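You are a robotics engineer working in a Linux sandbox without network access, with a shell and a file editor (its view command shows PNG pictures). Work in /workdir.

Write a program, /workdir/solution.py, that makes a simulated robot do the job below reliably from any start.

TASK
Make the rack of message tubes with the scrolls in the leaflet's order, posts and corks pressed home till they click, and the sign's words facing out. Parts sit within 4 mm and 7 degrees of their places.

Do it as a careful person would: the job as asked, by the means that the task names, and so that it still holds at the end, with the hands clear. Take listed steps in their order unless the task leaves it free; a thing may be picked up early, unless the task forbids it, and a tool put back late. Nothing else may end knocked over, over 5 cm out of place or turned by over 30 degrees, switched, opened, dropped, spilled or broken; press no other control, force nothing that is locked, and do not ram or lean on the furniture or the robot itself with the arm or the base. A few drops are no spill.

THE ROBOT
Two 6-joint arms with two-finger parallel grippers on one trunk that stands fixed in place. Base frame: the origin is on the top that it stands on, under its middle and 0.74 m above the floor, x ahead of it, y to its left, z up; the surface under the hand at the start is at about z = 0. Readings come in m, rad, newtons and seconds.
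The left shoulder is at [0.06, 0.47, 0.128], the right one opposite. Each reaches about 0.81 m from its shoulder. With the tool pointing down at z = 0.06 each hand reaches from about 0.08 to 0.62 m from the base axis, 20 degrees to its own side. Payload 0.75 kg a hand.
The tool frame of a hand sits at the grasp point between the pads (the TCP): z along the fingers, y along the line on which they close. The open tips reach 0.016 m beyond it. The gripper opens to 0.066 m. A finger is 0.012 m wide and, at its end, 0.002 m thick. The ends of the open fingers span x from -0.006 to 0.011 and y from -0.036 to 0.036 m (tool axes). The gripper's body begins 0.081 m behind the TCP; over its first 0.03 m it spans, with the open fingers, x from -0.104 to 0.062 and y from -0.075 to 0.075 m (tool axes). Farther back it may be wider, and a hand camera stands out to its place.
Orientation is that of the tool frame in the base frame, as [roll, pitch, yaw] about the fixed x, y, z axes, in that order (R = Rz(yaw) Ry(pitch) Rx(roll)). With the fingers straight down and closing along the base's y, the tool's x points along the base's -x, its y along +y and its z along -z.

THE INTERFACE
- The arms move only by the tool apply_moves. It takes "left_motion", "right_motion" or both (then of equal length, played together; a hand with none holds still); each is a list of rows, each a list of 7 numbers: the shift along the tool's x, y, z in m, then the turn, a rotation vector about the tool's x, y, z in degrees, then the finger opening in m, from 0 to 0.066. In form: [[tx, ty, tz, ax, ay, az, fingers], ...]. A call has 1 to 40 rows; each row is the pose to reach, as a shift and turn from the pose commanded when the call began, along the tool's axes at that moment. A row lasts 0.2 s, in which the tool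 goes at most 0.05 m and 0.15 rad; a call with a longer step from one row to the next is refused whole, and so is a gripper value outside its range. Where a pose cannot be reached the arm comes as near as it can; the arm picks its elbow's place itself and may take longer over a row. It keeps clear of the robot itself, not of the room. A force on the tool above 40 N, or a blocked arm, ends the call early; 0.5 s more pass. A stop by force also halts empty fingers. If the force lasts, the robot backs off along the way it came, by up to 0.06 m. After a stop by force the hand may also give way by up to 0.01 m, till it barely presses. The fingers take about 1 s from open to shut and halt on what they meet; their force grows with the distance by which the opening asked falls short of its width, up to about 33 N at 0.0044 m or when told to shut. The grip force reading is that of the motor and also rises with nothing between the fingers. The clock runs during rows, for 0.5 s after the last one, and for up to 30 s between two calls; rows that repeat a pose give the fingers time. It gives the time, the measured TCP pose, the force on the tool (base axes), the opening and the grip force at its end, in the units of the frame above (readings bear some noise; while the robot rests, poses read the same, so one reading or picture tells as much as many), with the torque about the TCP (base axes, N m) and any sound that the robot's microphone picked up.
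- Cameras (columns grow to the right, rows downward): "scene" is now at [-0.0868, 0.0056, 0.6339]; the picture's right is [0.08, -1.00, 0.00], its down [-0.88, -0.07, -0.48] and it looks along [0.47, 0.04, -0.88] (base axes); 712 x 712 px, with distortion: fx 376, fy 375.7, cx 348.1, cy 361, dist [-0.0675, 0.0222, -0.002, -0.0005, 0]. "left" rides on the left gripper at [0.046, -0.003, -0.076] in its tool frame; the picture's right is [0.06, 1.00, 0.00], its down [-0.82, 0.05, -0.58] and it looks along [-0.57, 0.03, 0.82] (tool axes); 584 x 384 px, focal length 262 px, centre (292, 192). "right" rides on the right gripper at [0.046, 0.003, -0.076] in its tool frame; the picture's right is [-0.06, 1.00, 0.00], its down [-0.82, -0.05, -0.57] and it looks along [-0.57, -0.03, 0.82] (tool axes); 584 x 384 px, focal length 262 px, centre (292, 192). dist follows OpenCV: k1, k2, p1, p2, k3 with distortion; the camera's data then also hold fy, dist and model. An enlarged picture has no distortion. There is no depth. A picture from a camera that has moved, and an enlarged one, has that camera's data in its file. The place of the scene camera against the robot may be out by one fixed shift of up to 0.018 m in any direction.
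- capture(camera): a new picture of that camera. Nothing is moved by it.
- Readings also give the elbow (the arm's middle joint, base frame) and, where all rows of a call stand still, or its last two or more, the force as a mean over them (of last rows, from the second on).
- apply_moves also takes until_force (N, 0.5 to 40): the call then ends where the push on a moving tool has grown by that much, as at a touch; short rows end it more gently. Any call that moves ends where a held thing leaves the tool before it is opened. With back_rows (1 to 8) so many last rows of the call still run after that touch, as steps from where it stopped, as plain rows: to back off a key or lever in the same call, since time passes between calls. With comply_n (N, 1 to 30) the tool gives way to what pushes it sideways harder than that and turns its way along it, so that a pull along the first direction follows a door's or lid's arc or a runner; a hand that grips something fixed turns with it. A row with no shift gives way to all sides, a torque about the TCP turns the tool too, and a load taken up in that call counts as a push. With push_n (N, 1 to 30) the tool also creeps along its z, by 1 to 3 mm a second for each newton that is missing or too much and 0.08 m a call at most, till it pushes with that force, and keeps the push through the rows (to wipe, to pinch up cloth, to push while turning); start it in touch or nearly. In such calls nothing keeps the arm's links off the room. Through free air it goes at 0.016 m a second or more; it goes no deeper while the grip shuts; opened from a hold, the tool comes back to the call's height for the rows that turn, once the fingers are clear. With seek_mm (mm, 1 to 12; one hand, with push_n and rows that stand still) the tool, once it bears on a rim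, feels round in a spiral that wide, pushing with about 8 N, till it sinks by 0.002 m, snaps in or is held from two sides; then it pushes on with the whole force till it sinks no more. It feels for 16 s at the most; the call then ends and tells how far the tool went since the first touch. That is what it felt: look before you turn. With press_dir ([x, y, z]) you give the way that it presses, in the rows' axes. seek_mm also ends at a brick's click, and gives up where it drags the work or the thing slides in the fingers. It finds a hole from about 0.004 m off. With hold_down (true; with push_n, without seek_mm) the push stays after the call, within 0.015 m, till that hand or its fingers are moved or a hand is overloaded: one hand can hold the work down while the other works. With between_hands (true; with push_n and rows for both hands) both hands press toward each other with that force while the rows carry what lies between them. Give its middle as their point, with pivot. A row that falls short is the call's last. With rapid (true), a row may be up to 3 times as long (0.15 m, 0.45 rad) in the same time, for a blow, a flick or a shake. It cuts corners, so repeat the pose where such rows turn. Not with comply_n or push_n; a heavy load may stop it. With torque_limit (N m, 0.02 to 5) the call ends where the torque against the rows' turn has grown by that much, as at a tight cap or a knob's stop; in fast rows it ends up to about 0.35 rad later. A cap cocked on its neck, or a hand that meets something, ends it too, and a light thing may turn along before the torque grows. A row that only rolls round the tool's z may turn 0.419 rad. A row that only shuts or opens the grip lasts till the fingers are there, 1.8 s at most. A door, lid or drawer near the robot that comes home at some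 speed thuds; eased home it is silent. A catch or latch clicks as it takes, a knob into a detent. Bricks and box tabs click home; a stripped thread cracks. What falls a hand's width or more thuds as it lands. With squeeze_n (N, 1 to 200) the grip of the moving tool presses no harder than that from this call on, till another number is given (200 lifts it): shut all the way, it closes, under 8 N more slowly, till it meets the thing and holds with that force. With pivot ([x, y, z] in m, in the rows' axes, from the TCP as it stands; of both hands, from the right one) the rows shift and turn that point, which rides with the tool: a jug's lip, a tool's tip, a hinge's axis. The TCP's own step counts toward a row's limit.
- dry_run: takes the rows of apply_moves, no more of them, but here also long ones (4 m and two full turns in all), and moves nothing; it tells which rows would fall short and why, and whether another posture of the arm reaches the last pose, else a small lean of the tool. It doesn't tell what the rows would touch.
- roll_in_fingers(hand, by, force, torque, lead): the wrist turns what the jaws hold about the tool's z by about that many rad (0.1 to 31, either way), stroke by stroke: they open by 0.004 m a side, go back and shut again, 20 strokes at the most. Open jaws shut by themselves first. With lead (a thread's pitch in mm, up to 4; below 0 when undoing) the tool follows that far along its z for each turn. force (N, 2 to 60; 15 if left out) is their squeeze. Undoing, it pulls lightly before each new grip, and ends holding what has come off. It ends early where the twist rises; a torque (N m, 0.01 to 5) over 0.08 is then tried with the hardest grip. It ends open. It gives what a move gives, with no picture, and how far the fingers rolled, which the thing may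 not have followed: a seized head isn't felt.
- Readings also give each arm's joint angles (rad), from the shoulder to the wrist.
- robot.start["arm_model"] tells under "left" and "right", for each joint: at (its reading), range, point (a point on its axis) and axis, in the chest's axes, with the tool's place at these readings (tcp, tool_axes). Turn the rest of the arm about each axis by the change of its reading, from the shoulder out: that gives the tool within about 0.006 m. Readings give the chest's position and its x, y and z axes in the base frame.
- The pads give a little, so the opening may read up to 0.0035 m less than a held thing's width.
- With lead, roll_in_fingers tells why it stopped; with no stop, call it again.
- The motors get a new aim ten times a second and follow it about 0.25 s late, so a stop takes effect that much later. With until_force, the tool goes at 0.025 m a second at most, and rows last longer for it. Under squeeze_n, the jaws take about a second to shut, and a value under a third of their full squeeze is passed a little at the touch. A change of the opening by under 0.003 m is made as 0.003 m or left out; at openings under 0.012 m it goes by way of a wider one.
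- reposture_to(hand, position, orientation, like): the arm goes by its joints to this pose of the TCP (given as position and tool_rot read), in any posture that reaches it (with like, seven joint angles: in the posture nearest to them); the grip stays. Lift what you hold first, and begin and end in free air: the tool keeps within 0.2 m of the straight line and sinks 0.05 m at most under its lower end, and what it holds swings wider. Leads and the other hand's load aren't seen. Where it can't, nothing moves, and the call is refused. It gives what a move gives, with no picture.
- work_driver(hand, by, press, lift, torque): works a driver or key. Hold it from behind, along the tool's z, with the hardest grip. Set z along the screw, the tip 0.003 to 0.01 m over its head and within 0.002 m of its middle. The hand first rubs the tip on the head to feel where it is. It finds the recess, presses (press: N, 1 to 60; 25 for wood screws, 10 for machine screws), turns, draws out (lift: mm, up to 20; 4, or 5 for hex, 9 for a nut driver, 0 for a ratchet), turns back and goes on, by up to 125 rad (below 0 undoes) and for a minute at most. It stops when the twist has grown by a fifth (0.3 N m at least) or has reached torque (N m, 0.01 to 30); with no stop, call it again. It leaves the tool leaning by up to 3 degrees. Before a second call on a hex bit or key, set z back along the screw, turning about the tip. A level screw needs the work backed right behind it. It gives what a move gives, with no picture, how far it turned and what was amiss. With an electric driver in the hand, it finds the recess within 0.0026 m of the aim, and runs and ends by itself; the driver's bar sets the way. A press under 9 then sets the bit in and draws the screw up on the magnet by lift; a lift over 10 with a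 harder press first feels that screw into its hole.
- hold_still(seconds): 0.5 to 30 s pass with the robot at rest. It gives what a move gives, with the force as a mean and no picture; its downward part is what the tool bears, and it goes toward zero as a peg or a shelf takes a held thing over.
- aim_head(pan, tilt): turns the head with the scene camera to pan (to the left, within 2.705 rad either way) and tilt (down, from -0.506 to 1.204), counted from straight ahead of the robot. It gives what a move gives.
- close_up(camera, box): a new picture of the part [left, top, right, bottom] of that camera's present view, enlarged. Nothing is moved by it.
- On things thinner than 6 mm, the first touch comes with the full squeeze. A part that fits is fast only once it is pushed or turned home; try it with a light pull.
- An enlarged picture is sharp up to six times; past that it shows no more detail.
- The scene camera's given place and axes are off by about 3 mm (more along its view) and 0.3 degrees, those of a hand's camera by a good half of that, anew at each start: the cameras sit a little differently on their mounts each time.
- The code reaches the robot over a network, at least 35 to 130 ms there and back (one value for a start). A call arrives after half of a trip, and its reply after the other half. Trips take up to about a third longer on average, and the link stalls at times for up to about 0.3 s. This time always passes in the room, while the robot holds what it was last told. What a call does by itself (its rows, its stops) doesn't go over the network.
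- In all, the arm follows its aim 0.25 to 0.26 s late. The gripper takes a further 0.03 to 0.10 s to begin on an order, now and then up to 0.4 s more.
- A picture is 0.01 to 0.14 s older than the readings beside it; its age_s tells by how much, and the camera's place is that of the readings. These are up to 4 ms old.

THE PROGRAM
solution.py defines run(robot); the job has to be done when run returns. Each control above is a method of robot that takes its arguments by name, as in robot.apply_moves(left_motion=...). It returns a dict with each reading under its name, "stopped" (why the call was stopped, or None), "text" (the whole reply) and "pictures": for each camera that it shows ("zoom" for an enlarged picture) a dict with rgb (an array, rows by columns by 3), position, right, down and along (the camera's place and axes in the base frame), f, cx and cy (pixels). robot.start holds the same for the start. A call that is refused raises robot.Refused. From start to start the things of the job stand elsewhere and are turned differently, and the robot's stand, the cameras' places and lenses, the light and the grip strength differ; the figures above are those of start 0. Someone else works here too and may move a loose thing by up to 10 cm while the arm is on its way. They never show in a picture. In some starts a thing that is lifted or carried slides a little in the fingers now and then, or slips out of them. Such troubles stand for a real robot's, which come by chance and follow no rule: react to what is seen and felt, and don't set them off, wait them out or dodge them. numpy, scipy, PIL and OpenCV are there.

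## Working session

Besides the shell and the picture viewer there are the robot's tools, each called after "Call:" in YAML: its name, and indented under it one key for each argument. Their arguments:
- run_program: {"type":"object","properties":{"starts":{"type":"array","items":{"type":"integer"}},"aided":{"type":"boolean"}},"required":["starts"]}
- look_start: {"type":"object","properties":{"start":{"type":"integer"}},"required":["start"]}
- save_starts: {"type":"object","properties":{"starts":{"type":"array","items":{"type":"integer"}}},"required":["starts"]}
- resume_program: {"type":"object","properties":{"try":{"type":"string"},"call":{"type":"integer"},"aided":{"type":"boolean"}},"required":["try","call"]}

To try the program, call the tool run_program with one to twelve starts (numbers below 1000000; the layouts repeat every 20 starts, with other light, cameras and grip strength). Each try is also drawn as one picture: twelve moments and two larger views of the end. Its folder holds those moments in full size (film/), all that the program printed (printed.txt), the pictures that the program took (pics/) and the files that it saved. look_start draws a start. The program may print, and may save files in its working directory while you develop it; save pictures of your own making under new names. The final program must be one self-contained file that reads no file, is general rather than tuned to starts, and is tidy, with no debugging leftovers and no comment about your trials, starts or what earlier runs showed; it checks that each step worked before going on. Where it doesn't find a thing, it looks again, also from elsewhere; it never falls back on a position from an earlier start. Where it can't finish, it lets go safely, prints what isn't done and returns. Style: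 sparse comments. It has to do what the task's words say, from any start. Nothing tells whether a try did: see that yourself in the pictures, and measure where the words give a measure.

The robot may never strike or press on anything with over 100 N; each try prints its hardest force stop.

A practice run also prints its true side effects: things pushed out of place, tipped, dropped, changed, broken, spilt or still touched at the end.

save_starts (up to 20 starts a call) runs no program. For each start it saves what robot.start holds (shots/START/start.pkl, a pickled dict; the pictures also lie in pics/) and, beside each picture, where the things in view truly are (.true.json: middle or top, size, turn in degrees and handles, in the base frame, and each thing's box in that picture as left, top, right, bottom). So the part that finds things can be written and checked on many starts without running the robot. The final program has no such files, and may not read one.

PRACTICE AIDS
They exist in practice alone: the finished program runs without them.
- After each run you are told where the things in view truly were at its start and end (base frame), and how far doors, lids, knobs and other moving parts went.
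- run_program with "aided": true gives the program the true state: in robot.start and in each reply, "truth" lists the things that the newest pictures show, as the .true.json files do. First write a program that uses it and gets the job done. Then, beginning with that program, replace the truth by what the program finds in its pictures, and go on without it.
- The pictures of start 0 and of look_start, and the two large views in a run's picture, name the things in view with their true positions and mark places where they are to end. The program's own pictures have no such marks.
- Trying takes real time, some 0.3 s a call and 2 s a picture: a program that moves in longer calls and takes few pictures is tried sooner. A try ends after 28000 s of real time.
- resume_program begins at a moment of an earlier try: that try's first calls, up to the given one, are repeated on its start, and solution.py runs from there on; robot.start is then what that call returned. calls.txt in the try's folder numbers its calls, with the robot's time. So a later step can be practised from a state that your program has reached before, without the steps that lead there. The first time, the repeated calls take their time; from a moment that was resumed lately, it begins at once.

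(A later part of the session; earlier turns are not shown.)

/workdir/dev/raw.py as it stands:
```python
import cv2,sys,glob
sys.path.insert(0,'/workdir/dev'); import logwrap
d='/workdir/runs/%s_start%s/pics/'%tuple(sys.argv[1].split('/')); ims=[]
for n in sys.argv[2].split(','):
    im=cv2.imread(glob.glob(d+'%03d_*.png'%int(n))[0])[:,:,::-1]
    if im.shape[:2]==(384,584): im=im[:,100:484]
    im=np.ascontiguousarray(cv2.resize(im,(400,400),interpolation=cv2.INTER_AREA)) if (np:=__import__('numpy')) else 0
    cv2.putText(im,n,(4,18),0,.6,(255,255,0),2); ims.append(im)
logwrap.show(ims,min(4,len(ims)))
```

Call:
run_program:
  starts: [300,301,302,303,304,305,306,307]

```text
start 300: the program ran to its end; ended at 948 s after 688 calls; force stops 0; side effects: none; picture: runs/071_start300/film.png
truly, at the start (base frame, m): rack top plate middle [0.27, 0.015, 0.021], turned -90.0 degrees; message tube middle [0.475, 0.343, 0.053], turned 100.0 degrees; pink message scroll middle [0.437, -0.292, 0.046], turned -90.0 degrees; message tube middle [0.507, 0.474, 0.012], turned -176.0 degrees; yellow message scroll middle [0.437, -0.151, 0.046], turned -90.0 degrees; message tube middle [0.396, 0.298, 0.053], turned 178.0 degrees; green message scroll middle [0.437, -0.339, 0.046], turned -90.0 degrees; message tube middle [0.509, 0.118, 0.053], turned 161.0 degrees; blue message scroll middle [0.437, -0.198, 0.046], turned -90.0 degrees; message tube middle [0.481, 0.172, 0.053], turned -111.0 degrees; purple message scroll middle [0.437, -0.245, 0.046], turned -90.0 degrees; rack sign middle [0.27, -0.225, 0.025], turned -90.0 degrees; rack post middle [0.185, 0.107, 0.011], turned -71.0 degrees; rack post middle [0.27, 0.388, 0.019], turned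 162.0 degrees; cork stopper middle [0.389, 0.345, 0.021], turned -18.0 degrees; cork stopper middle [0.514, 0.279, 0.021], turned 39.0 degrees
truly, at the end (base frame, m): rack top plate middle [0.387, 0.015, 0.069], turned -90.0 degrees; message tube middle [0.385, 0.054, 0.063], turned 59.0 degrees; pink message scroll middle [0.386, 0.096, 0.057], turned 60.0 degrees; message tube middle [0.386, 0.095, 0.063], turned 3.0 degrees; yellow message scroll middle [0.386, 0.053, 0.057], turned -60.0 degrees; message tube middle [0.386, 0.014, 0.063], turned 148.0 degrees; green message scroll middle [0.387, 0.014, 0.057], turned -46.0 degrees; message tube middle [0.386, -0.026, 0.063], turned 140.0 degrees; blue message scroll middle [0.386, -0.027, 0.057], turned -59.0 degrees; message tube middle [0.385, -0.066, 0.063], turned -141.0 degrees; purple message scroll middle [0.386, -0.066, 0.057], turned -80.0 degrees; rack sign middle [0.352, 0.015, 0.035], turned -90.0 degrees; rack post middle [0.385, -0.096, 0.051], turned -155.0 degrees; rack post middle [0.387, 0.124, 0.051], turned -55.0 degrees; cork stopper middle [0.386, 0.054, 0.107], turned -91.0 degrees; cork stopper middle [0.386, 0.095, 0.107], turned -12.0 degrees

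start 301: the program ran to its end; ended at 924 s after 671 calls; force stops 0; side effects: none; picture: runs/071_start301/film.png
truly, at the start (base frame, m): rack top plate middle [0.27, 0.015, 0.021], turned -90.0 degrees; message tube middle [0.371, 0.306, 0.053], turned -169.0 degrees; pink message scroll middle [0.437, -0.292, 0.046], turned -90.0 degrees; message tube middle [0.489, 0.397, 0.053], turned 82.0 degrees; yellow message scroll middle [0.437, -0.151, 0.046], turned -90.0 degrees; message tube middle [0.351, 0.247, 0.053], turned 26.0 degrees; green message scroll middle [0.437, -0.339, 0.046], turned -90.0 degrees; message tube middle [0.483, 0.153, 0.053], turned 164.0 degrees; blue message scroll middle [0.437, -0.198, 0.046], turned -90.0 degrees; message tube middle [0.5, 0.091, 0.053], turned 12.0 degrees; purple message scroll middle [0.437, -0.245, 0.046], turned -90.0 degrees; rack sign middle [0.27, -0.225, 0.025], turned -90.0 degrees; rack post middle [0.277, 0.167, 0.019], turned 40.0 degrees; rack post middle [0.268, 0.213, 0.019], turned 153.0 degrees; cork stopper middle [0.501, 0.347, 0.021], turned 47.0 degrees; cork stopper middle [0.351, 0.386, 0.021], turned 54.0 degrees
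truly, at the end (base frame, m): rack top plate middle [0.389, 0.015, 0.069], turned -90.0 degrees; message tube middle [0.39, -0.025, 0.063], turned 161.0 degrees; pink message scroll middle [0.387, 0.097, 0.057], turned 60.0 degrees; message tube middle [0.388, 0.055, 0.063], turned 42.0 degrees; yellow message scroll middle [0.388, 0.056, 0.057], turned -60.0 degrees; message tube middle [0.389, 0.015, 0.063], turned 6.0 degrees; green message scroll middle [0.39, 0.016, 0.057], turned -46.0 degrees; message tube middle [0.389, -0.065, 0.063], turned 147.0 degrees; blue message scroll middle [0.389, -0.025, 0.057], turned -46.0 degrees; message tube middle [0.388, 0.096, 0.063], turned 1.0 degrees; purple message scroll middle [0.389, -0.063, 0.057], turned -75.0 degrees; rack sign middle [0.354, 0.015, 0.035], turned -90.0 degrees; rack post middle [0.388, 0.125, 0.051], turned -5.0 degrees; rack post middle [0.389, -0.095, 0.051], turned 136.0 degrees; cork stopper middle [0.389, 0.015, 0.107], turned 31.0 degrees; cork stopper middle [0.388, 0.096, 0.107], turned 13.0 degrees

start 302: the program ran to its end; ended at 1003 s after 699 calls; force stops 0; side effects: none; picture: runs/071_start302/film.png
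truly, at the start (base frame, m): rack top plate middle [0.27, 0.015, 0.021], turned -90.0 degrees; message tube middle [0.393, 0.255, 0.053], turned 24.0 degrees; pink message scroll middle [0.437, -0.292, 0.046], turned -90.0 degrees; message tube middle [0.493, 0.249, 0.053], turned 39.0 degrees; yellow message scroll middle [0.437, -0.151, 0.046], turned -90.0 degrees; message tube middle [0.378, 0.465, 0.012], turned -1.0 degrees; green message scroll middle [0.437, -0.339, 0.046], turned -90.0 degrees; message tube middle [0.497, 0.142, 0.053], turned -62.0 degrees; blue message scroll middle [0.437, -0.198, 0.046], turned -90.0 degrees; message tube middle [0.483, -0.015, 0.053], turned -2.0 degrees; purple message scroll middle [0.437, -0.245, 0.046], turned -90.0 degrees; rack sign middle [0.27, -0.225, 0.025], turned -90.0 degrees; rack post middle [0.217, -0.036, 0.019], turned -6.0 degrees; rack post middle [0.192, 0.015, 0.014], turned -150.0 degrees; cork stopper middle [0.51, 0.402, 0.021], turned 40.0 degrees; cork stopper middle [0.386, 0.334, 0.021], turned 17.0 degrees
truly, at the end (base frame, m): rack top plate middle [0.391, 0.016, 0.069], turned -90.0 degrees; message tube middle [0.39, 0.016, 0.063], turned -6.0 degrees; pink message scroll middle [0.39, 0.096, 0.057], turned 62.0 degrees; message tube middle [0.391, -0.023, 0.063], turned 10.0 degrees; yellow message scroll middle [0.389, 0.057, 0.057], turned -60.0 degrees; message tube middle [0.389, 0.096, 0.063], turned -173.0 degrees; green message scroll middle [0.389, 0.017, 0.057], turned -34.0 degrees; message tube middle [0.389, 0.057, 0.063], turned -84.0 degrees; blue message scroll middle [0.391, -0.022, 0.057], turned -112.0 degrees; message tube middle [0.39, -0.064, 0.063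], turned -3.0 degrees; purple message scroll middle [0.391, -0.066, 0.057], turned -96.0 degrees; rack sign middle [0.356, 0.015, 0.035], turned -90.0 degrees; rack post middle [0.389, 0.126, 0.051], turned -96.0 degrees; rack post middle [0.391, -0.094, 0.051], turned 105.0 degrees; cork stopper middle [0.389, 0.057, 0.107], turned 0.0 degrees; cork stopper middle [0.389, 0.096, 0.107], turned -4.0 degrees

start 303: the program ran to its end; ended at 1026 s after 742 calls; force stops 0; side effects: none; picture: runs/071_start303/film.png
truly, at the start (base frame, m): rack top plate middle [0.27, 0.015, 0.021], turned -90.0 degrees; message tube middle [0.491, 0.413, 0.053], turned 81.0 degrees; pink message scroll middle [0.437, -0.292, 0.046], turned -90.0 degrees; message tube middle [0.585, 0.303, 0.012], turned 84.0 degrees; yellow message scroll middle [0.437, -0.151, 0.046], turned -90.0 degrees; message tube middle [0.325, 0.308, 0.053], turned -26.0 degrees; green message scroll middle [0.437, -0.339, 0.046], turned -90.0 degrees; message tube middle [0.49, 0.114, 0.053], turned -2.0 degrees; blue message scroll middle [0.437, -0.198, 0.046], turned -90.0 degrees; message tube middle [0.447, 0.119, 0.053], turned -109.0 degrees; purple message scroll middle [0.437, -0.245, 0.046], turned -90.0 degrees; rack sign middle [0.27, -0.225, 0.025], turned -90.0 degrees; rack post middle [0.214, 0.102, 0.019], turned -5.0 degrees; rack post middle [0.238, 0.318, 0.019], turned -140.0 degrees; cork stopper middle [0.346, 0.376, 0.021], turned -38.0 degrees; cork stopper middle [0.392, 0.29, 0.021], turned 95.0 degrees
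truly, at the end (base frame, m): rack top plate middle [0.389, 0.014, 0.069], turned -90.0 degrees; message tube middle [0.388, 0.016, 0.063], turned 30.0 degrees; pink message scroll middle [0.389, 0.094, 0.057], turned 85.0 degrees; message tube middle [0.388, 0.055, 0.063], turned -42.0 degrees; yellow message scroll middle [0.389, 0.054, 0.057], turned -60.0 degrees; message tube middle [0.389, -0.065, 0.063], turned -57.0 degrees; green message scroll middle [0.39, 0.015, 0.057], turned -56.0 degrees; message tube middle [0.389, 0.094, 0.063], turned -23.0 degrees; blue message scroll middle [0.389, -0.026, 0.057], turned -50.0 degrees; message tube middle [0.388, -0.025, 0.063], turned -131.0 degrees; purple message scroll middle [0.39, -0.067, 0.057], turned -81.0 degrees; rack sign middle [0.355, 0.016, 0.035], turned -90.0 degrees; rack post middle [0.389, 0.125, 0.051], turned -82.0 degrees; rack post middle [0.388, -0.095, 0.051], turned 65.0 degrees; cork stopper middle [0.389, 0.094, 0.107], turned -68.0 degrees; cork stopper middle [0.388, 0.016, 0.107], turned 38.0 degrees
setback: no tube is to be seen

start 304: the program ran to its end; ended at 977 s after 720 calls; force stops 0; side effects: none; picture: runs/071_start304/film.png
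truly, at the start (base frame, m): rack top plate middle [0.27, 0.015, 0.021], turned -90.0 degrees; message tube middle [0.504, 0.314, 0.053], turned 117.0 degrees; pink message scroll middle [0.437, -0.292, 0.046], turned -90.0 degrees; message tube middle [0.507, 0.378, 0.053], turned 131.0 degrees; yellow message scroll middle [0.437, -0.151, 0.046], turned -90.0 degrees; message tube middle [0.371, 0.402, 0.053], turned 47.0 degrees; green message scroll middle [0.437, -0.339, 0.046], turned -90.0 degrees; message tube middle [0.364, 0.181, 0.053], turned 140.0 degrees; blue message scroll middle [0.437, -0.198, 0.046], turned -90.0 degrees; message tube middle [0.452, -0.049, 0.053], turned -169.0 degrees; purple message scroll middle [0.437, -0.245, 0.046], turned -90.0 degrees; rack sign middle [0.27, -0.225, 0.025], turned -90.0 degrees; rack post middle [0.17, 0.212, 0.009], turned 139.0 degrees; rack post middle [0.183, 0.287, 0.009], turned 159.0 degrees; cork stopper middle [0.479, 0.271, 0.021], turned 178.0 degrees; cork stopper middle [0.434, 0.431, 0.013], turned -179.0 degrees
truly, at the end (base frame, m): rack top plate middle [0.388, 0.017, 0.069], turned -89.0 degrees; message tube middle [0.387, 0.097, 0.063], turned 77.0 degrees; pink message scroll middle [0.387, 0.098, 0.057], turned -54.0 degrees; message tube middle [0.387, 0.057, 0.063], turned 90.0 degrees; yellow message scroll middle [0.385, 0.058, 0.057], turned -60.0 degrees; message tube middle [0.388, -0.023, 0.063], turned -3.0 degrees; green message scroll middle [0.388, 0.018, 0.057], turned -54.0 degrees; message tube middle [0.388, 0.016, 0.063], turned 120.0 degrees; blue message scroll middle [0.387, -0.023, 0.057], turned -47.0 degrees; message tube middle [0.389, -0.063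, 0.063], turned -168.0 degrees; purple message scroll middle [0.387, -0.063, 0.057], turned -80.0 degrees; rack sign middle [0.354, 0.016, 0.035], turned -89.0 degrees; rack post middle [0.389, -0.094, 0.051], turned -70.0 degrees; rack post middle [0.387, 0.126, 0.051], turned -124.0 degrees; cork stopper middle [0.387, 0.057, 0.107], turned 120.0 degrees; cork stopper middle [0.389, -0.063, 0.107], turned 17.0 degrees
setback: the cork is not where it was

start 305: the program ran to its end; ended at 987 s after 717 calls; force stops 0; side effects: none; picture: runs/071_start305/film.png
truly, at the start (base frame, m): rack top plate middle [0.27, 0.015, 0.021], turned -90.0 degrees; message tube middle [0.383, 0.396, 0.053], turned 10.0 degrees; pink message scroll middle [0.437, -0.292, 0.046], turned -90.0 degrees; message tube middle [0.33, 0.369, 0.053], turned 66.0 degrees; yellow message scroll middle [0.437, -0.151, 0.046], turned -90.0 degrees; message tube middle [0.575, 0.407, 0.012], turned 90.0 degrees; green message scroll middle [0.437, -0.339, 0.046], turned -90.0 degrees; message tube middle [0.51, 0.091, 0.053], turned -80.0 degrees; blue message scroll middle [0.437, -0.198, 0.046], turned -90.0 degrees; message tube middle [0.503, 0.008, 0.053], turned 88.0 degrees; purple message scroll middle [0.437, -0.245, 0.046], turned -90.0 degrees; rack sign middle [0.27, -0.225, 0.025], turned -90.0 degrees; rack post middle [0.187, 0.238, 0.011], turned 122.0 degrees; rack post middle [0.224, 0.317, 0.019], turned 138.0 degrees; cork stopper middle [0.353, 0.259, 0.021], turned 105.0 degrees; cork stopper middle [0.394, 0.329, 0.021], turned 35.0 degrees
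truly, at the end (base frame, m): rack top plate middle [0.388, 0.016, 0.069], turned -90.0 degrees; message tube middle [0.387, 0.016, 0.063], turned -41.0 degrees; pink message scroll middle [0.389, 0.094, 0.057], turned 59.0 degrees; message tube middle [0.387, -0.024, 0.063], turned 37.0 degrees; yellow message scroll middle [0.388, 0.054, 0.057], turned -60.0 degrees; message tube middle [0.388, 0.096, 0.063], turned 40.0 degrees; green message scroll middle [0.388, 0.016, 0.057], turned -54.0 degrees; message tube middle [0.387, -0.064, 0.063], turned -100.0 degrees; blue message scroll middle [0.388, -0.027, 0.057], turned -45.0 degrees; message tube middle [0.387, 0.056, 0.063], turned 88.0 degrees; purple message scroll middle [0.388, -0.065, 0.057], turned -81.0 degrees; rack sign middle [0.354, 0.016, 0.035], turned -90.0 degrees; rack post middle [0.388, -0.095, 0.051], turned 33.0 degrees; rack post middle [0.388, 0.125, 0.051], turned -98.0 degrees; cork stopper middle [0.388, 0.096, 0.107], turned 74.0 degrees; cork stopper middle [0.387, 0.056, 0.107], turned -22.0 degrees
setback: the post is not where it was

start 306: the program ran to its end; ended at 980 s after 689 calls; force stops 0; side effects: none; picture: runs/071_start306/film.png
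truly, at the start (base frame, m): rack top plate middle [0.27, 0.015, 0.021], turned -90.0 degrees; message tube middle [0.336, 0.277, 0.053], turned -102.0 degrees; pink message scroll middle [0.437, -0.292, 0.046], turned -90.0 degrees; message tube middle [0.412, 0.465, 0.012], turned -5.0 degrees; yellow message scroll middle [0.437, -0.151, 0.046], turned -90.0 degrees; message tube middle [0.519, 0.317, 0.053], turned -158.0 degrees; green message scroll middle [0.437, -0.339, 0.046], turned -90.0 degrees; message tube middle [0.493, 0.193, 0.053], turned -62.0 degrees; blue message scroll middle [0.437, -0.198, 0.046], turned -90.0 degrees; message tube middle [0.458, -0.016, 0.053], turned 51.0 degrees; purple message scroll middle [0.437, -0.245, 0.046], turned -90.0 degrees; rack sign middle [0.27, -0.225, 0.025], turned -90.0 degrees; rack post middle [0.184, -0.057, 0.009], turned -178.0 degrees; rack post middle [0.179, 0.008, 0.009], turned 44.0 degrees; cork stopper middle [0.508, 0.264, 0.021], turned -102.0 degrees; cork stopper middle [0.337, 0.432, 0.013], turned -180.0 degrees
truly, at the end (base frame, m): rack top plate middle [0.389, 0.016, 0.069], turned -90.0 degrees; message tube middle [0.388, 0.015, 0.063], turned -132.0 degrees; pink message scroll middle [0.389, 0.095, 0.057], turned -44.0 degrees; message tube middle [0.389, 0.094, 0.063], turned 143.0 degrees; yellow message scroll middle [0.388, 0.055, 0.057], turned -60.0 degrees; message tube middle [0.388, -0.024, 0.063], turned 171.0 degrees; green message scroll middle [0.388, 0.015, 0.057], turned -46.0 degrees; message tube middle [0.388, 0.055, 0.063], turned -92.0 degrees; blue message scroll middle [0.389, -0.024, 0.057], turned -54.0 degrees; message tube middle [0.388,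 -0.065, 0.063], turned 51.0 degrees; purple message scroll middle [0.389, -0.065, 0.057], turned -71.0 degrees; rack sign middle [0.355, 0.016, 0.035], turned -90.0 degrees; rack post middle [0.389, 0.125, 0.051], turned -65.0 degrees; rack post middle [0.389, -0.095, 0.051], turned 112.0 degrees; cork stopper middle [0.389, 0.094, 0.107], turned -140.0 degrees; cork stopper middle [0.388, -0.065, 0.107], turned -21.0 degrees

start 307: the program ran to its end; ended at 934 s after 677 calls; force stops 0; side effects: none; picture: runs/071_start307/film.png
truly, at the start (base frame, m): rack top plate middle [0.27, 0.015, 0.021], turned -90.0 degrees; message tube middle [0.339, 0.27, 0.053], turned -133.0 degrees; pink message scroll middle [0.437, -0.292, 0.046], turned -90.0 degrees; message tube middle [0.52, 0.361, 0.053], turned -80.0 degrees; yellow message scroll middle [0.437, -0.151, 0.046], turned -90.0 degrees; message tube middle [0.316, 0.362, 0.053], turned -112.0 degrees; green message scroll middle [0.437, -0.339, 0.046], turned -90.0 degrees; message tube middle [0.437, 0.225, 0.056], turned -90.0 degrees; blue message scroll middle [0.437, -0.198, 0.046], turned -90.0 degrees; message tube middle [0.502, -0.125, 0.053], turned -70.0 degrees; purple message scroll middle [0.437, -0.245, 0.046], turned -90.0 degrees; rack sign middle [0.27, -0.225, 0.025], turned -90.0 degrees; rack post middle [0.25, 0.367, 0.019], turned -153.0 degrees; rack post middle [0.2, 0.294, 0.017], turned 146.0 degrees; cork stopper middle [0.476, 0.279, 0.021], turned 155.0 degrees; cork stopper middle [0.567, 0.274, 0.011], turned 63.0 degrees
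truly, at the end (base frame, m): rack top plate middle [0.389, 0.015, 0.069], turned -90.0 degrees; message tube middle [0.387, 0.015, 0.063], turned -153.0 degrees; pink message scroll middle [0.391, 0.096, 0.057], turned 59.0 degrees; message tube middle [0.388, -0.025, 0.063], turned -132.0 degrees; yellow message scroll middle [0.389, 0.056, 0.057], turned -60.0 degrees; message tube middle [0.389, 0.095, 0.063], turned -153.0 degrees; green message scroll middle [0.387, 0.016, 0.057], turned -49.0 degrees; message tube middle [0.389, 0.055, 0.063], turned -121.0 degrees; blue message scroll middle [0.388, -0.023, 0.057], turned -46.0 degrees; message tube middle [0.387, -0.065, 0.063], turned -60.0 degrees; purple message scroll middle [0.387, -0.065, 0.057], turned -70.0 degrees; rack sign middle [0.354, 0.014, 0.035], turned -90.0 degrees; rack post middle [0.388, -0.095, 0.051], turned 133.0 degrees; rack post middle [0.388, 0.125, 0.051], turned -96.0 degrees; cork stopper middle [0.389, 0.055, 0.107], turned 104.0 degrees; cork stopper middle [0.387, -0.065, 0.107], turned 115.0 degrees
```

```bash
cd /workdir; cp solution.py dev/sol071.py; cp -r src src_bak_071; cat > dev/ends.py <<'E'
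import cv2,sys,glob,numpy as np
ims=[]
for d in sorted(glob.glob('/workdir/runs/%s_start*'%sys.argv[1])):
    z=sorted(glob.glob(d+'/pics/*_zoom.png'),key=lambda f:int(f.split('/')[-1].split('_')[0]))[-1]
    a=cv2.resize(cv2.imread(z)[130:580],(450,284),interpolation=cv2.INTER_AREA)
    f=cv2.imread(sorted(glob.glob(d+'/film/*.png'))[-1])[90:290,150:490]
    a=np.vstack([a,cv2.resize(f,(450,264),interpolation=cv2.INTER_CUBIC)])
    cv2.putText(a,d.split('start')[-1],(4,20),0,.7,(0,255,255),2); ims.append(a)
while len(ims)%4: ims.append(ims[0]*0)
cv2.imwrite('/workdir/v/a.png',np.vstack([np.hstack(ims[i:i+4]) for i in range(0,len(ims),4)]))
E
python3 dev/ends.py 071
```

```text
(no output)
```

View /workdir/v/a.png

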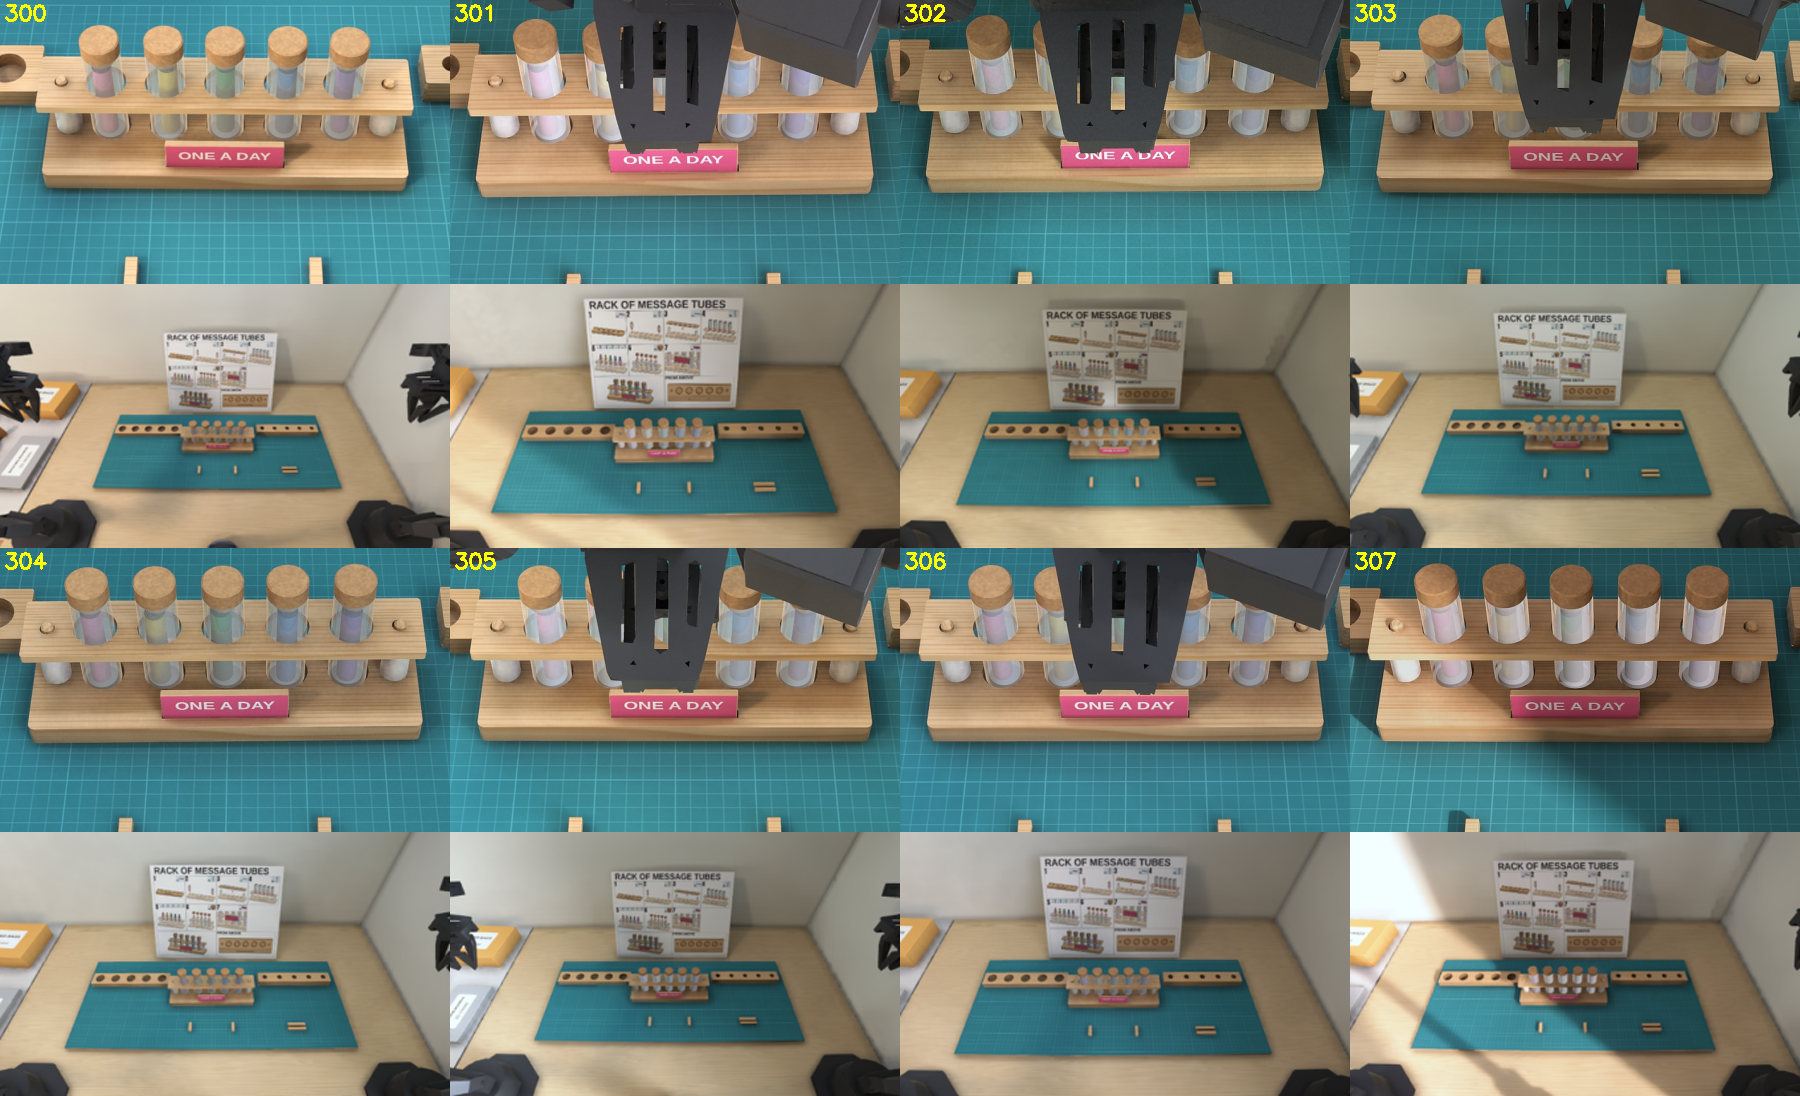

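Call:
run_program:
  starts: [308,309,310,311,312,313,314,315]

```text
start 308: the program ran to its end; ended at 905 s after 674 calls; force stops 0; side effects: none; picture: runs/072_start308/film.png
truly, at the start (base frame, m): rack top plate middle [0.27, 0.015, 0.021], turned -90.0 degrees; message tube middle [0.364, 0.299, 0.053], turned -152.0 degrees; pink message scroll middle [0.437, -0.292, 0.046], turned -90.0 degrees; message tube middle [0.492, 0.341, 0.053], turned -101.0 degrees; yellow message scroll middle [0.437, -0.151, 0.046], turned -90.0 degrees; message tube middle [0.382, 0.467, 0.012], turned -6.0 degrees; green message scroll middle [0.437, -0.339, 0.046], turned -90.0 degrees; message tube middle [0.487, 0.138, 0.053], turned 112.0 degrees; blue message scroll middle [0.437, -0.198, 0.046], turned -90.0 degrees; message tube middle [0.492, -0.129, 0.053], turned 9.0 degrees; purple message scroll middle [0.437, -0.245, 0.046], turned -90.0 degrees; rack sign middle [0.27, -0.225, 0.025], turned -90.0 degrees; rack post middle [0.311, 0.176, 0.019], turned 49.0 degrees; rack post middle [0.282, 0.369, 0.019], turned -82.0 degrees; cork stopper middle [0.503, 0.395, 0.021], turned 39.0 degrees; cork stopper middle [0.504, 0.246, 0.021], turned 19.0 degrees
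truly, at the end (base frame, m): rack top plate middle [0.39, 0.015, 0.069], turned -90.0 degrees; message tube middle [0.389, 0.015, 0.063], turned 178.0 degrees; pink message scroll middle [0.389, 0.094, 0.057], turned -24.0 degrees; message tube middle [0.389, -0.025, 0.063], turned -141.0 degrees; yellow message scroll middle [0.388, 0.056, 0.057], turned -61.0 degrees; message tube middle [0.389, 0.094, 0.063], turned -136.0 degrees; green message scroll middle [0.39, 0.015, 0.057], turned -46.0 degrees; message tube middle [0.388, 0.055, 0.063], turned 91.0 degrees; blue message scroll middle [0.39, -0.026, 0.057], turned -57.0 degrees; message tube middle [0.389, -0.065, 0.063], turned 19.0 degrees; purple message scroll middle [0.39, -0.065, 0.057], turned -80.0 degrees; rack sign middle [0.355, 0.016, 0.035], turned -90.0 degrees; rack post middle [0.389, 0.125, 0.051], turned -104.0 degrees; rack post middle [0.389, -0.095, 0.051], turned 123.0 degrees; cork stopper middle [0.389, 0.094, 0.107], turned -11.0 degrees; cork stopper middle [0.388, 0.055, 0.107], turned -21.0 degrees

start 309: the program ran to its end; ended at 1129 s after 814 calls; force stops 0; side effects: none; picture: runs/072_start309/film.png
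truly, at the start (base frame, m): rack top plate middle [0.27, 0.015, 0.021], turned -90.0 degrees; message tube middle [0.577, 0.259, 0.012], turned -95.0 degrees; pink message scroll middle [0.437, -0.292, 0.046], turned -90.0 degrees; message tube middle [0.32, 0.429, 0.043], turned -52.0 degrees; yellow message scroll middle [0.437, -0.151, 0.046], turned -90.0 degrees; message tube middle [0.583, 0.329, 0.012], turned 90.0 degrees; green message scroll middle [0.437, -0.339, 0.046], turned -90.0 degrees; message tube middle [0.508, 0.199, 0.053], turned 150.0 degrees; blue message scroll middle [0.437, -0.198, 0.046], turned -90.0 degrees; message tube middle [0.398, 0.204, 0.053], turned 42.0 degrees; purple message scroll middle [0.437, -0.245, 0.046], turned -90.0 degrees; rack sign middle [0.27, -0.225, 0.025], turned -90.0 degrees; rack post middle [0.167, 0.254, 0.009], turned 170.0 degrees; rack post middle [0.257, 0.316, 0.019], turned 58.0 degrees; cork stopper middle [0.363, 0.317, 0.021], turned 38.0 degrees; cork stopper middle [0.325, 0.271, 0.021], turned 105.0 degrees
truly, at the end (base frame, m): rack top plate middle [0.39, 0.016, 0.069], turned -90.0 degrees; message tube middle [0.391, 0.096, 0.063], turned 138.0 degrees; pink message scroll middle [0.391, 0.098, 0.057], turned -45.0 degrees; message tube middle [0.39, 0.017, 0.063], turned -101.0 degrees; yellow message scroll middle [0.39, 0.058, 0.057], turned -59.0 degrees; message tube middle [0.389, 0.057, 0.063], turned -42.0 degrees; green message scroll middle [0.392, 0.018, 0.057], turned -56.0 degrees; message tube middle [0.39, -0.024, 0.063], turned 120.0 degrees; blue message scroll middle [0.391, -0.022, 0.057], turned -47.0 degrees; message tube middle [0.39, -0.064, 0.063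], turned 19.0 degrees; purple message scroll middle [0.39, -0.063, 0.057], turned -81.0 degrees; rack sign middle [0.356, 0.017, 0.035], turned -90.0 degrees; rack post middle [0.39, 0.126, 0.051], turned 6.0 degrees; rack post middle [0.389, -0.094, 0.051], turned 133.0 degrees; cork stopper middle [0.391, 0.096, 0.107], turned 39.0 degrees; cork stopper middle [0.389, 0.057, 0.107], turned 86.0 degrees
setback: the tube is not where it was
setback: stopped in row 7 (left hand): the held thing left the tool; the commanded pose is now the measured one
setback: the cork is not where it was

start 310: the program ran to its end; ended at 1011 s after 716 calls; force stops 0; side effects: none; picture: runs/072_start310/film.png
truly, at the start (base frame, m): rack top plate middle [0.27, 0.015, 0.021], turned -90.0 degrees; message tube middle [0.376, 0.286, 0.053], turned -69.0 degrees; pink message scroll middle [0.437, -0.292, 0.046], turned -90.0 degrees; message tube middle [0.362, 0.401, 0.053], turned 125.0 degrees; yellow message scroll middle [0.437, -0.151, 0.046], turned -90.0 degrees; message tube middle [0.501, 0.343, 0.053], turned 25.0 degrees; green message scroll middle [0.437, -0.339, 0.046], turned -90.0 degrees; message tube middle [0.473, 0.048, 0.053], turned 146.0 degrees; blue message scroll middle [0.437, -0.198, 0.046], turned -90.0 degrees; message tube middle [0.502, 0.216, 0.053], turned -172.0 degrees; purple message scroll middle [0.437, -0.245, 0.046], turned -90.0 degrees; rack sign middle [0.27, -0.225, 0.025], turned -90.0 degrees; rack post middle [0.213, 0.087, 0.019], turned -114.0 degrees; rack post middle [0.248, 0.194, 0.019], turned 115.0 degrees; cork stopper middle [0.487, 0.268, 0.021], turned -96.0 degrees; cork stopper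 middle [0.501, 0.407, 0.021], turned 124.0 degrees
truly, at the end (base frame, m): rack top plate middle [0.39, 0.015, 0.069], turned -90.0 degrees; message tube middle [0.39, -0.025, 0.063], turned -97.0 degrees; pink message scroll middle [0.389, 0.094, 0.057], turned 61.0 degrees; message tube middle [0.389, 0.056, 0.063], turned 86.0 degrees; yellow message scroll middle [0.39, 0.056, 0.057], turned -59.0 degrees; message tube middle [0.389, 0.015, 0.063], turned -15.0 degrees; green message scroll middle [0.39, 0.015, 0.057], turned -47.0 degrees; message tube middle [0.389, 0.095, 0.063], turned 147.0 degrees; blue message scroll middle [0.391, -0.026, 0.057], turned -46.0 degrees; message tube middle [0.391, -0.064, 0.063], turned 157.0 degrees; purple message scroll middle [0.391, -0.065, 0.057], turned -93.0 degrees; rack sign middle [0.356, 0.015, 0.035], turned -90.0 degrees; rack post middle [0.391, -0.095, 0.051], turned 132.0 degrees; rack post middle [0.389, 0.125, 0.051], turned -34.0 degrees; cork stopper middle [0.389, 0.056, 0.107], turned -156.0 degrees; cork stopper middle [0.389, 0.095, 0.107], turned 97.0 degrees
setback: the cork is not where it was

start 311: the program ran to its end; ended at 1392 s after 1024 calls; force stops 0; side effects: none; picture: runs/072_start311/film.png
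truly, at the start (base frame, m): rack top plate middle [0.27, -0.035, 0.021], turned -90.0 degrees; message tube middle [0.523, 0.303, 0.053], turned -154.0 degrees; pink message scroll middle [0.437, -0.342, 0.046], turned -90.0 degrees; message tube middle [0.369, 0.281, 0.053], turned 28.0 degrees; yellow message scroll middle [0.437, -0.201, 0.046], turned -90.0 degrees; message tube middle [0.517, 0.244, 0.053], turned -106.0 degrees; green message scroll middle [0.437, -0.389, 0.046], turned -90.0 degrees; message tube middle [0.493, -0.043, 0.053], turned -8.0 degrees; blue message scroll middle [0.437, -0.248, 0.046], turned -90.0 degrees; message tube middle [0.333, 0.154, 0.053], turned -38.0 degrees; purple message scroll middle [0.437, -0.295, 0.046], turned -90.0 degrees; rack sign middle [0.27, -0.275, 0.025], turned -90.0 degrees; rack post middle [0.216, -0.149, 0.019], turned 97.0 degrees; rack post middle [0.279, 0.13, 0.019], turned 19.0 degrees; cork stopper middle [0.454, 0.379, 0.011], turned -13.0 degrees; cork stopper middle [0.384, 0.218, 0.021], turned 80.0 degrees
truly, at the end (base frame, m): rack top plate middle [0.387, -0.035, 0.069], turned -90.0 degrees; message tube middle [0.387, 0.046, 0.063], turned 160.0 degrees; pink message scroll middle [0.385, 0.046, 0.057], turned -41.0 degrees; message tube middle [0.387, 0.006, 0.063], turned -3.0 degrees; yellow message scroll middle [0.388, 0.003, 0.057], turned -72.0 degrees; message tube middle [0.387, -0.074, 0.063], turned -146.0 degrees; green message scroll middle [0.388, -0.035, 0.057], turned -57.0 degrees; message tube middle [0.387, -0.114, 0.063], turned -5.0 degrees; blue message scroll middle [0.386, -0.076, 0.057], turned -90.0 degrees; message tube middle [0.388, -0.034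, 0.063], turned -39.0 degrees; purple message scroll middle [0.386, -0.116, 0.057], turned -61.0 degrees; rack sign middle [0.352, -0.034, 0.035], turned -90.0 degrees; rack post middle [0.387, 0.076, 0.051], turned -112.0 degrees; rack post middle [0.388, -0.144, 0.051], turned 156.0 degrees; cork stopper middle [0.387, 0.006, 0.107], turned 7.0 degrees; cork stopper middle [0.387, 0.046, 0.107], turned 41.0 degrees
setback: the sign didn't go into its slot
setback: the sign isn't seated
setback: the sign isn't seated
setback: the sign isn't seated
setback: the sign isn't seated
setback: the sign isn't seated
not done: too many setbacks; still to mount: 1 x sign

start 312: the program ran to its end; ended at 895 s after 665 calls; force stops 0; side effects: none; picture: runs/072_start312/film.png
truly, at the start (base frame, m): rack top plate middle [0.27, 0.015, 0.021], turned -90.0 degrees; message tube middle [0.438, 0.274, 0.056], turned 101.0 degrees; pink message scroll middle [0.437, -0.292, 0.046], turned -90.0 degrees; message tube middle [0.523, 0.33, 0.053], turned 145.0 degrees; yellow message scroll middle [0.437, -0.151, 0.046], turned -90.0 degrees; message tube middle [0.339, 0.376, 0.053], turned -168.0 degrees; green message scroll middle [0.437, -0.339, 0.046], turned -90.0 degrees; message tube middle [0.495, 0.228, 0.053], turned -147.0 degrees; blue message scroll middle [0.437, -0.198, 0.046], turned -90.0 degrees; message tube middle [0.459, 0.123, 0.053], turned -70.0 degrees; purple message scroll middle [0.437, -0.245, 0.046], turned -90.0 degrees; rack sign middle [0.27, -0.225, 0.025], turned -90.0 degrees; rack post middle [0.29, 0.402, 0.019], turned 24.0 degrees; rack post middle [0.289, 0.361, 0.019], turned 34.0 degrees; cork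 stopper middle [0.486, 0.399, 0.021], turned 122.0 degrees; cork stopper middle [0.4, 0.43, 0.011], turned -146.0 degrees
truly, at the end (base frame, m): rack top plate middle [0.39, 0.014, 0.069], turned -90.0 degrees; message tube middle [0.389, 0.015, 0.063], turned 82.0 degrees; pink message scroll middle [0.392, 0.097, 0.057], turned 61.0 degrees; message tube middle [0.39, 0.095, 0.063], turned 105.0 degrees; yellow message scroll middle [0.39, 0.056, 0.057], turned -60.0 degrees; message tube middle [0.39, 0.055, 0.063], turned 162.0 degrees; green message scroll middle [0.39, 0.014, 0.057], turned -54.0 degrees; message tube middle [0.389, -0.026, 0.063], turned -167.0 degrees; blue message scroll middle [0.391, -0.026, 0.057], turned -46.0 degrees; message tube middle [0.391, -0.065, 0.063], turned -91.0 degrees; purple message scroll middle [0.391, -0.066, 0.057], turned -80.0 degrees; rack sign middle [0.356, 0.015, 0.035], turned -90.0 degrees; rack post middle [0.389, 0.125, 0.051], turned -23.0 degrees; rack post middle [0.39, -0.095, 0.051], turned 53.0 degrees; cork stopper middle [0.39, 0.055, 0.107], turned 48.0 degrees; cork stopper middle [0.389, 0.015, 0.107], turned -164.0 degrees

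start 313: the program ran to its end; ended at 937 s after 696 calls; force stops 0; side effects: none; picture: runs/072_start313/film.png
truly, at the start (base frame, m): rack top plate middle [0.27, -0.035, 0.021], turned -90.0 degrees; message tube middle [0.512, 0.26, 0.053], turned -117.0 degrees; pink message scroll middle [0.437, -0.342, 0.046], turned -90.0 degrees; message tube middle [0.387, 0.346, 0.053], turned 104.0 degrees; yellow message scroll middle [0.437, -0.201, 0.046], turned -90.0 degrees; message tube middle [0.334, 0.316, 0.053], turned 161.0 degrees; green message scroll middle [0.437, -0.389, 0.046], turned -90.0 degrees; message tube middle [0.498, 0.09, 0.053], turned 21.0 degrees; blue message scroll middle [0.437, -0.248, 0.046], turned -90.0 degrees; message tube middle [0.395, 0.147, 0.053], turned -18.0 degrees; purple message scroll middle [0.437, -0.295, 0.046], turned -90.0 degrees; rack sign middle [0.27, -0.275, 0.025], turned -90.0 degrees; rack post middle [0.31, 0.176, 0.019], turned 72.0 degrees; rack post middle [0.168, -0.063, 0.009], turned 44.0 degrees; cork stopper middle [0.479, 0.36, 0.021], turned 80.0 degrees; cork stopper middle [0.508, 0.211, 0.021], turned 152.0 degrees
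truly, at the end (base frame, m): rack top plate middle [0.391, -0.033, 0.069], turned -90.0 degrees; message tube middle [0.391, -0.074, 0.063], turned -136.0 degrees; pink message scroll middle [0.389, 0.048, 0.057], turned -45.0 degrees; message tube middle [0.39, 0.046, 0.063], turned 64.0 degrees; yellow message scroll middle [0.39, 0.006, 0.057], turned -87.0 degrees; message tube middle [0.391, 0.006, 0.063], turned 130.0 degrees; green message scroll middle [0.391, -0.035, 0.057], turned -66.0 degrees; message tube middle [0.39, -0.113, 0.063], turned 13.0 degrees; blue message scroll middle [0.39, -0.073, 0.057], turned -90.0 degrees; message tube middle [0.39, -0.034, 0.063], turned -39.0 degrees; purple message scroll middle [0.389, -0.113, 0.057], turned -79.0 degrees; rack sign middle [0.357, -0.034, 0.035], turned -90.0 degrees; rack post middle [0.39, 0.076, 0.051], turned -115.0 degrees; rack post middle [0.391, -0.144, 0.051], turned -155.0 degrees; cork stopper middle [0.39, -0.113, 0.107], turned -16.0 degrees; cork stopper middle [0.39, 0.046, 0.107], turned 132.0 degrees

start 314: the program ran to its end; ended at 923 s after 677 calls; force stops 0; side effects: none; picture: runs/072_start314/film.png
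truly, at the start (base frame, m): rack top plate middle [0.27, -0.035, 0.021], turned -90.0 degrees; message tube middle [0.363, 0.263, 0.053], turned 83.0 degrees; pink message scroll middle [0.437, -0.342, 0.046], turned -90.0 degrees; message tube middle [0.336, 0.201, 0.053], turned -121.0 degrees; yellow message scroll middle [0.437, -0.201, 0.046], turned -90.0 degrees; message tube middle [0.497, 0.24, 0.053], turned 37.0 degrees; green message scroll middle [0.437, -0.389, 0.046], turned -90.0 degrees; message tube middle [0.505, 0.147, 0.053], turned 39.0 degrees; blue message scroll middle [0.437, -0.248, 0.046], turned -90.0 degrees; message tube middle [0.501, -0.078, 0.053], turned 175.0 degrees; purple message scroll middle [0.437, -0.295, 0.046], turned -90.0 degrees; rack sign middle [0.27, -0.275, 0.025], turned -90.0 degrees; rack post middle [0.24, 0.133, 0.019], turned 116.0 degrees; rack post middle [0.178, 0.061, 0.009], turned 167.0 degrees; cork stopper middle [0.503, 0.358, 0.021], turned -150.0 degrees; cork stopper middle [0.39, 0.348, 0.021], turned -84.0 degrees
truly, at the end (base frame, m): rack top plate middle [0.389, -0.035, 0.069], turned -90.0 degrees; message tube middle [0.389, 0.004, 0.063], turned 52.0 degrees; pink message scroll middle [0.391, 0.044, 0.057], turned -33.0 degrees; message tube middle [0.389, -0.036, 0.063], turned -142.0 degrees; yellow message scroll middle [0.391, 0.005, 0.057], turned -43.0 degrees; message tube middle [0.39, 0.044, 0.063], turned 9.0 degrees; green message scroll middle [0.39, -0.037, 0.057], turned -75.0 degrees; message tube middle [0.389, -0.076, 0.063], turned 9.0 degrees; blue message scroll middle [0.389, -0.076, 0.057], turned -56.0 degrees; message tube middle [0.389, -0.115, 0.063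], turned -176.0 degrees; purple message scroll middle [0.388, -0.115, 0.057], turned -81.0 degrees; rack sign middle [0.355, -0.034, 0.035], turned -90.0 degrees; rack post middle [0.39, 0.075, 0.051], turned -110.0 degrees; rack post middle [0.388, -0.145, 0.051], turned 4.0 degrees; cork stopper middle [0.39, 0.044, 0.107], turned 157.0 degrees; cork stopper middle [0.389, 0.004, 0.107], turned -138.0 degrees

start 315: the program ran to its end; ended at 1334 s after 853 calls; force stops 0; side effects: none; picture: runs/072_start315/film.png
truly, at the start (base frame, m): rack top plate middle [0.27, -0.035, 0.021], turned -90.0 degrees; message tube middle [0.491, 0.279, 0.053], turned 70.0 degrees; pink message scroll middle [0.437, -0.342, 0.046], turned -90.0 degrees; message tube middle [0.333, 0.416, 0.012], turned 0.0 degrees; yellow message scroll middle [0.437, -0.201, 0.046], turned -90.0 degrees; message tube middle [0.506, 0.419, 0.012], turned 177.0 degrees; green message scroll middle [0.437, -0.389, 0.046], turned -90.0 degrees; message tube middle [0.506, 0.08, 0.053], turned 3.0 degrees; blue message scroll middle [0.437, -0.248, 0.046], turned -90.0 degrees; message tube middle [0.346, 0.153, 0.053], turned 57.0 degrees; purple message scroll middle [0.437, -0.295, 0.046], turned -90.0 degrees; rack sign middle [0.27, -0.275, 0.025], turned -90.0 degrees; rack post middle [0.185, 0.257, 0.013], turned -137.0 degrees; rack post middle [0.206, 0.191, 0.019], turned 131.0 degrees; cork stopper middle [0.318, 0.27, 0.021], turned 149.0 degrees; cork stopper middle [0.51, 0.202, 0.021], turned 34.0 degrees
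truly, at the end (base frame, m): rack top plate middle [0.392, -0.033, 0.069], turned -91.0 degrees; message tube middle [0.391, -0.073, 0.063], turned 18.0 degrees; pink message scroll middle [0.393, 0.047, 0.057], turned -47.0 degrees; message tube middle [0.393, 0.007, 0.063], turned -67.0 degrees; yellow message scroll middle [0.24, -0.035, 0.016], turned -91.0 degrees; message tube middle [0.393, 0.046, 0.063], turned 5.0 degrees; green message scroll middle [0.437, -0.389, 0.046], turned -90.0 degrees; message tube middle [0.39, -0.114, 0.063], turned -20.0 degrees; blue message scroll middle [0.437, -0.248, 0.046], turned -90.0 degrees; message tube middle [0.391, -0.034, 0.063], turned 46.0 degrees; purple message scroll middle [0.437, -0.295, 0.046], turned -90.0 degrees; rack sign middle [0.27, -0.275, 0.025], turned -90.0 degrees; rack post middle [0.389, -0.144, 0.051], turned 34.0 degrees; rack post middle [0.393, 0.076, 0.051], turned -84.0 degrees; cork stopper middle [0.318, 0.27, 0.021], turned 149.0 degrees; cork stopper middle [0.51, 0.202, 0.021], turned 34.0 degrees
setback: the scroll didn't go into its tube
setback: the scroll didn't go into its tube
setback: the scroll didn't go into its tube
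setback: the scroll didn't go into its tube
setback: the base is not where it was
setback: the base is not where it was
not done: too many setbacks; still to mount: 4 x scroll, 5 x cork, 1 x sign
```

```bash
cd /workdir; cat > dev/last.py <<'E'
import cv2,sys,glob,numpy as np
d='/workdir/runs/%s_start%s'%tuple(sys.argv[1].split('/'))
fs=sorted(glob.glob(d+'/pics/*.png'),key=lambda f:int(f.split('/')[-1].split('_')[0]))
print(' '.join(f.split('/')[-1][:-4].replace('_zoom','z').replace('_left','l').replace('_right','r') for f in fs if int(f.split('/')[-1].split('_')[0])>=int(sys.argv[2])))
E
python3 dev/last.py 072/311 640; python3 dev/last.py 072/315 430
```

```text
644l 645z 654l 655z 664r 665z 673r 674z 688r 689z 692r 703r 711r 713z 719r 720z 726r 727z 733r 734z 740r 741z 757r 758z 764r 765z 771r 772z 778r 779z 797r 798z 800r 801z 803r 804z 807r 808z 814r 815z 821r 822z 831z 832z 833z 836l 839l 842l 845l 848l 852r 855r 858r 861r 864r 867r 868z 883r 884z 891r 892z 898z 899z 900z 901z 902z 903z 904z 905z 906z 907z 910l 913l 916l 919l 923r 927r 930r 933r 934r 935z 941z 942z 943z 944z 945z 946z 947z 948z 949z 950z 953l 956l 959l 962l 965l 969r 972r 975r 979r 982r 983r 984z 989z 990z 991z 992z 993z 994z 995z 996z 997z 998z 1001l 1004l 1007l 1010l 1013l 1017r 1020r 1023r 1026r 1029r 1030r 1031z 1036z 1037z 1038z 1039z 1041z 1042z 1043z 1044z 1045z 1046z 1049l 1052l 1055l 1058l 1062r 1065r 1068r 1071r 1072r 1073z 1078z 1079z 1080z 1081z 1082z 1083z 1084z
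430z 443r 444z 454r 455z 467r 468z 479z 480z 481z 484l 488l 491l 494l 497l 501r 504r 507r 510r 514r 517r 518z 527r 528z 539r 540z 549r 550z 559r 560z 572z 573z 574z 577l 580l 583l 586l 590r 593r 597r 600r 603r 604z 613r 614z 625r 626z 635r 636z 647r 648z 661z 662z 663z 666l 669l 672l 675l 678l 682r 685r 688r 692r 695r 698r 699z 708r 709z 718r 719z 730r 731z 740r 741z 752z 753z 754z 757l 760l 764l 767l 770l 774r 777r 780r 783r 786r 789r 790z 805r 806z 811z 812z 813z 816l 819l 822l 825l 829l 833r 837r 840r 843r 846r 847z 859r 860z 871r 872z 883r 884z 895r 896z 903r 904z
```

```bash
cd /workdir; python3 dev/raw.py 072/311 720,741,779,798,801,804,822,884,892,899,935,1081; cp v/a.png v/b.png; python3 dev/raw.py 072/315 429,430,443,444,454,455,467,468,517,518,805,806
```

```text
(no output)
```

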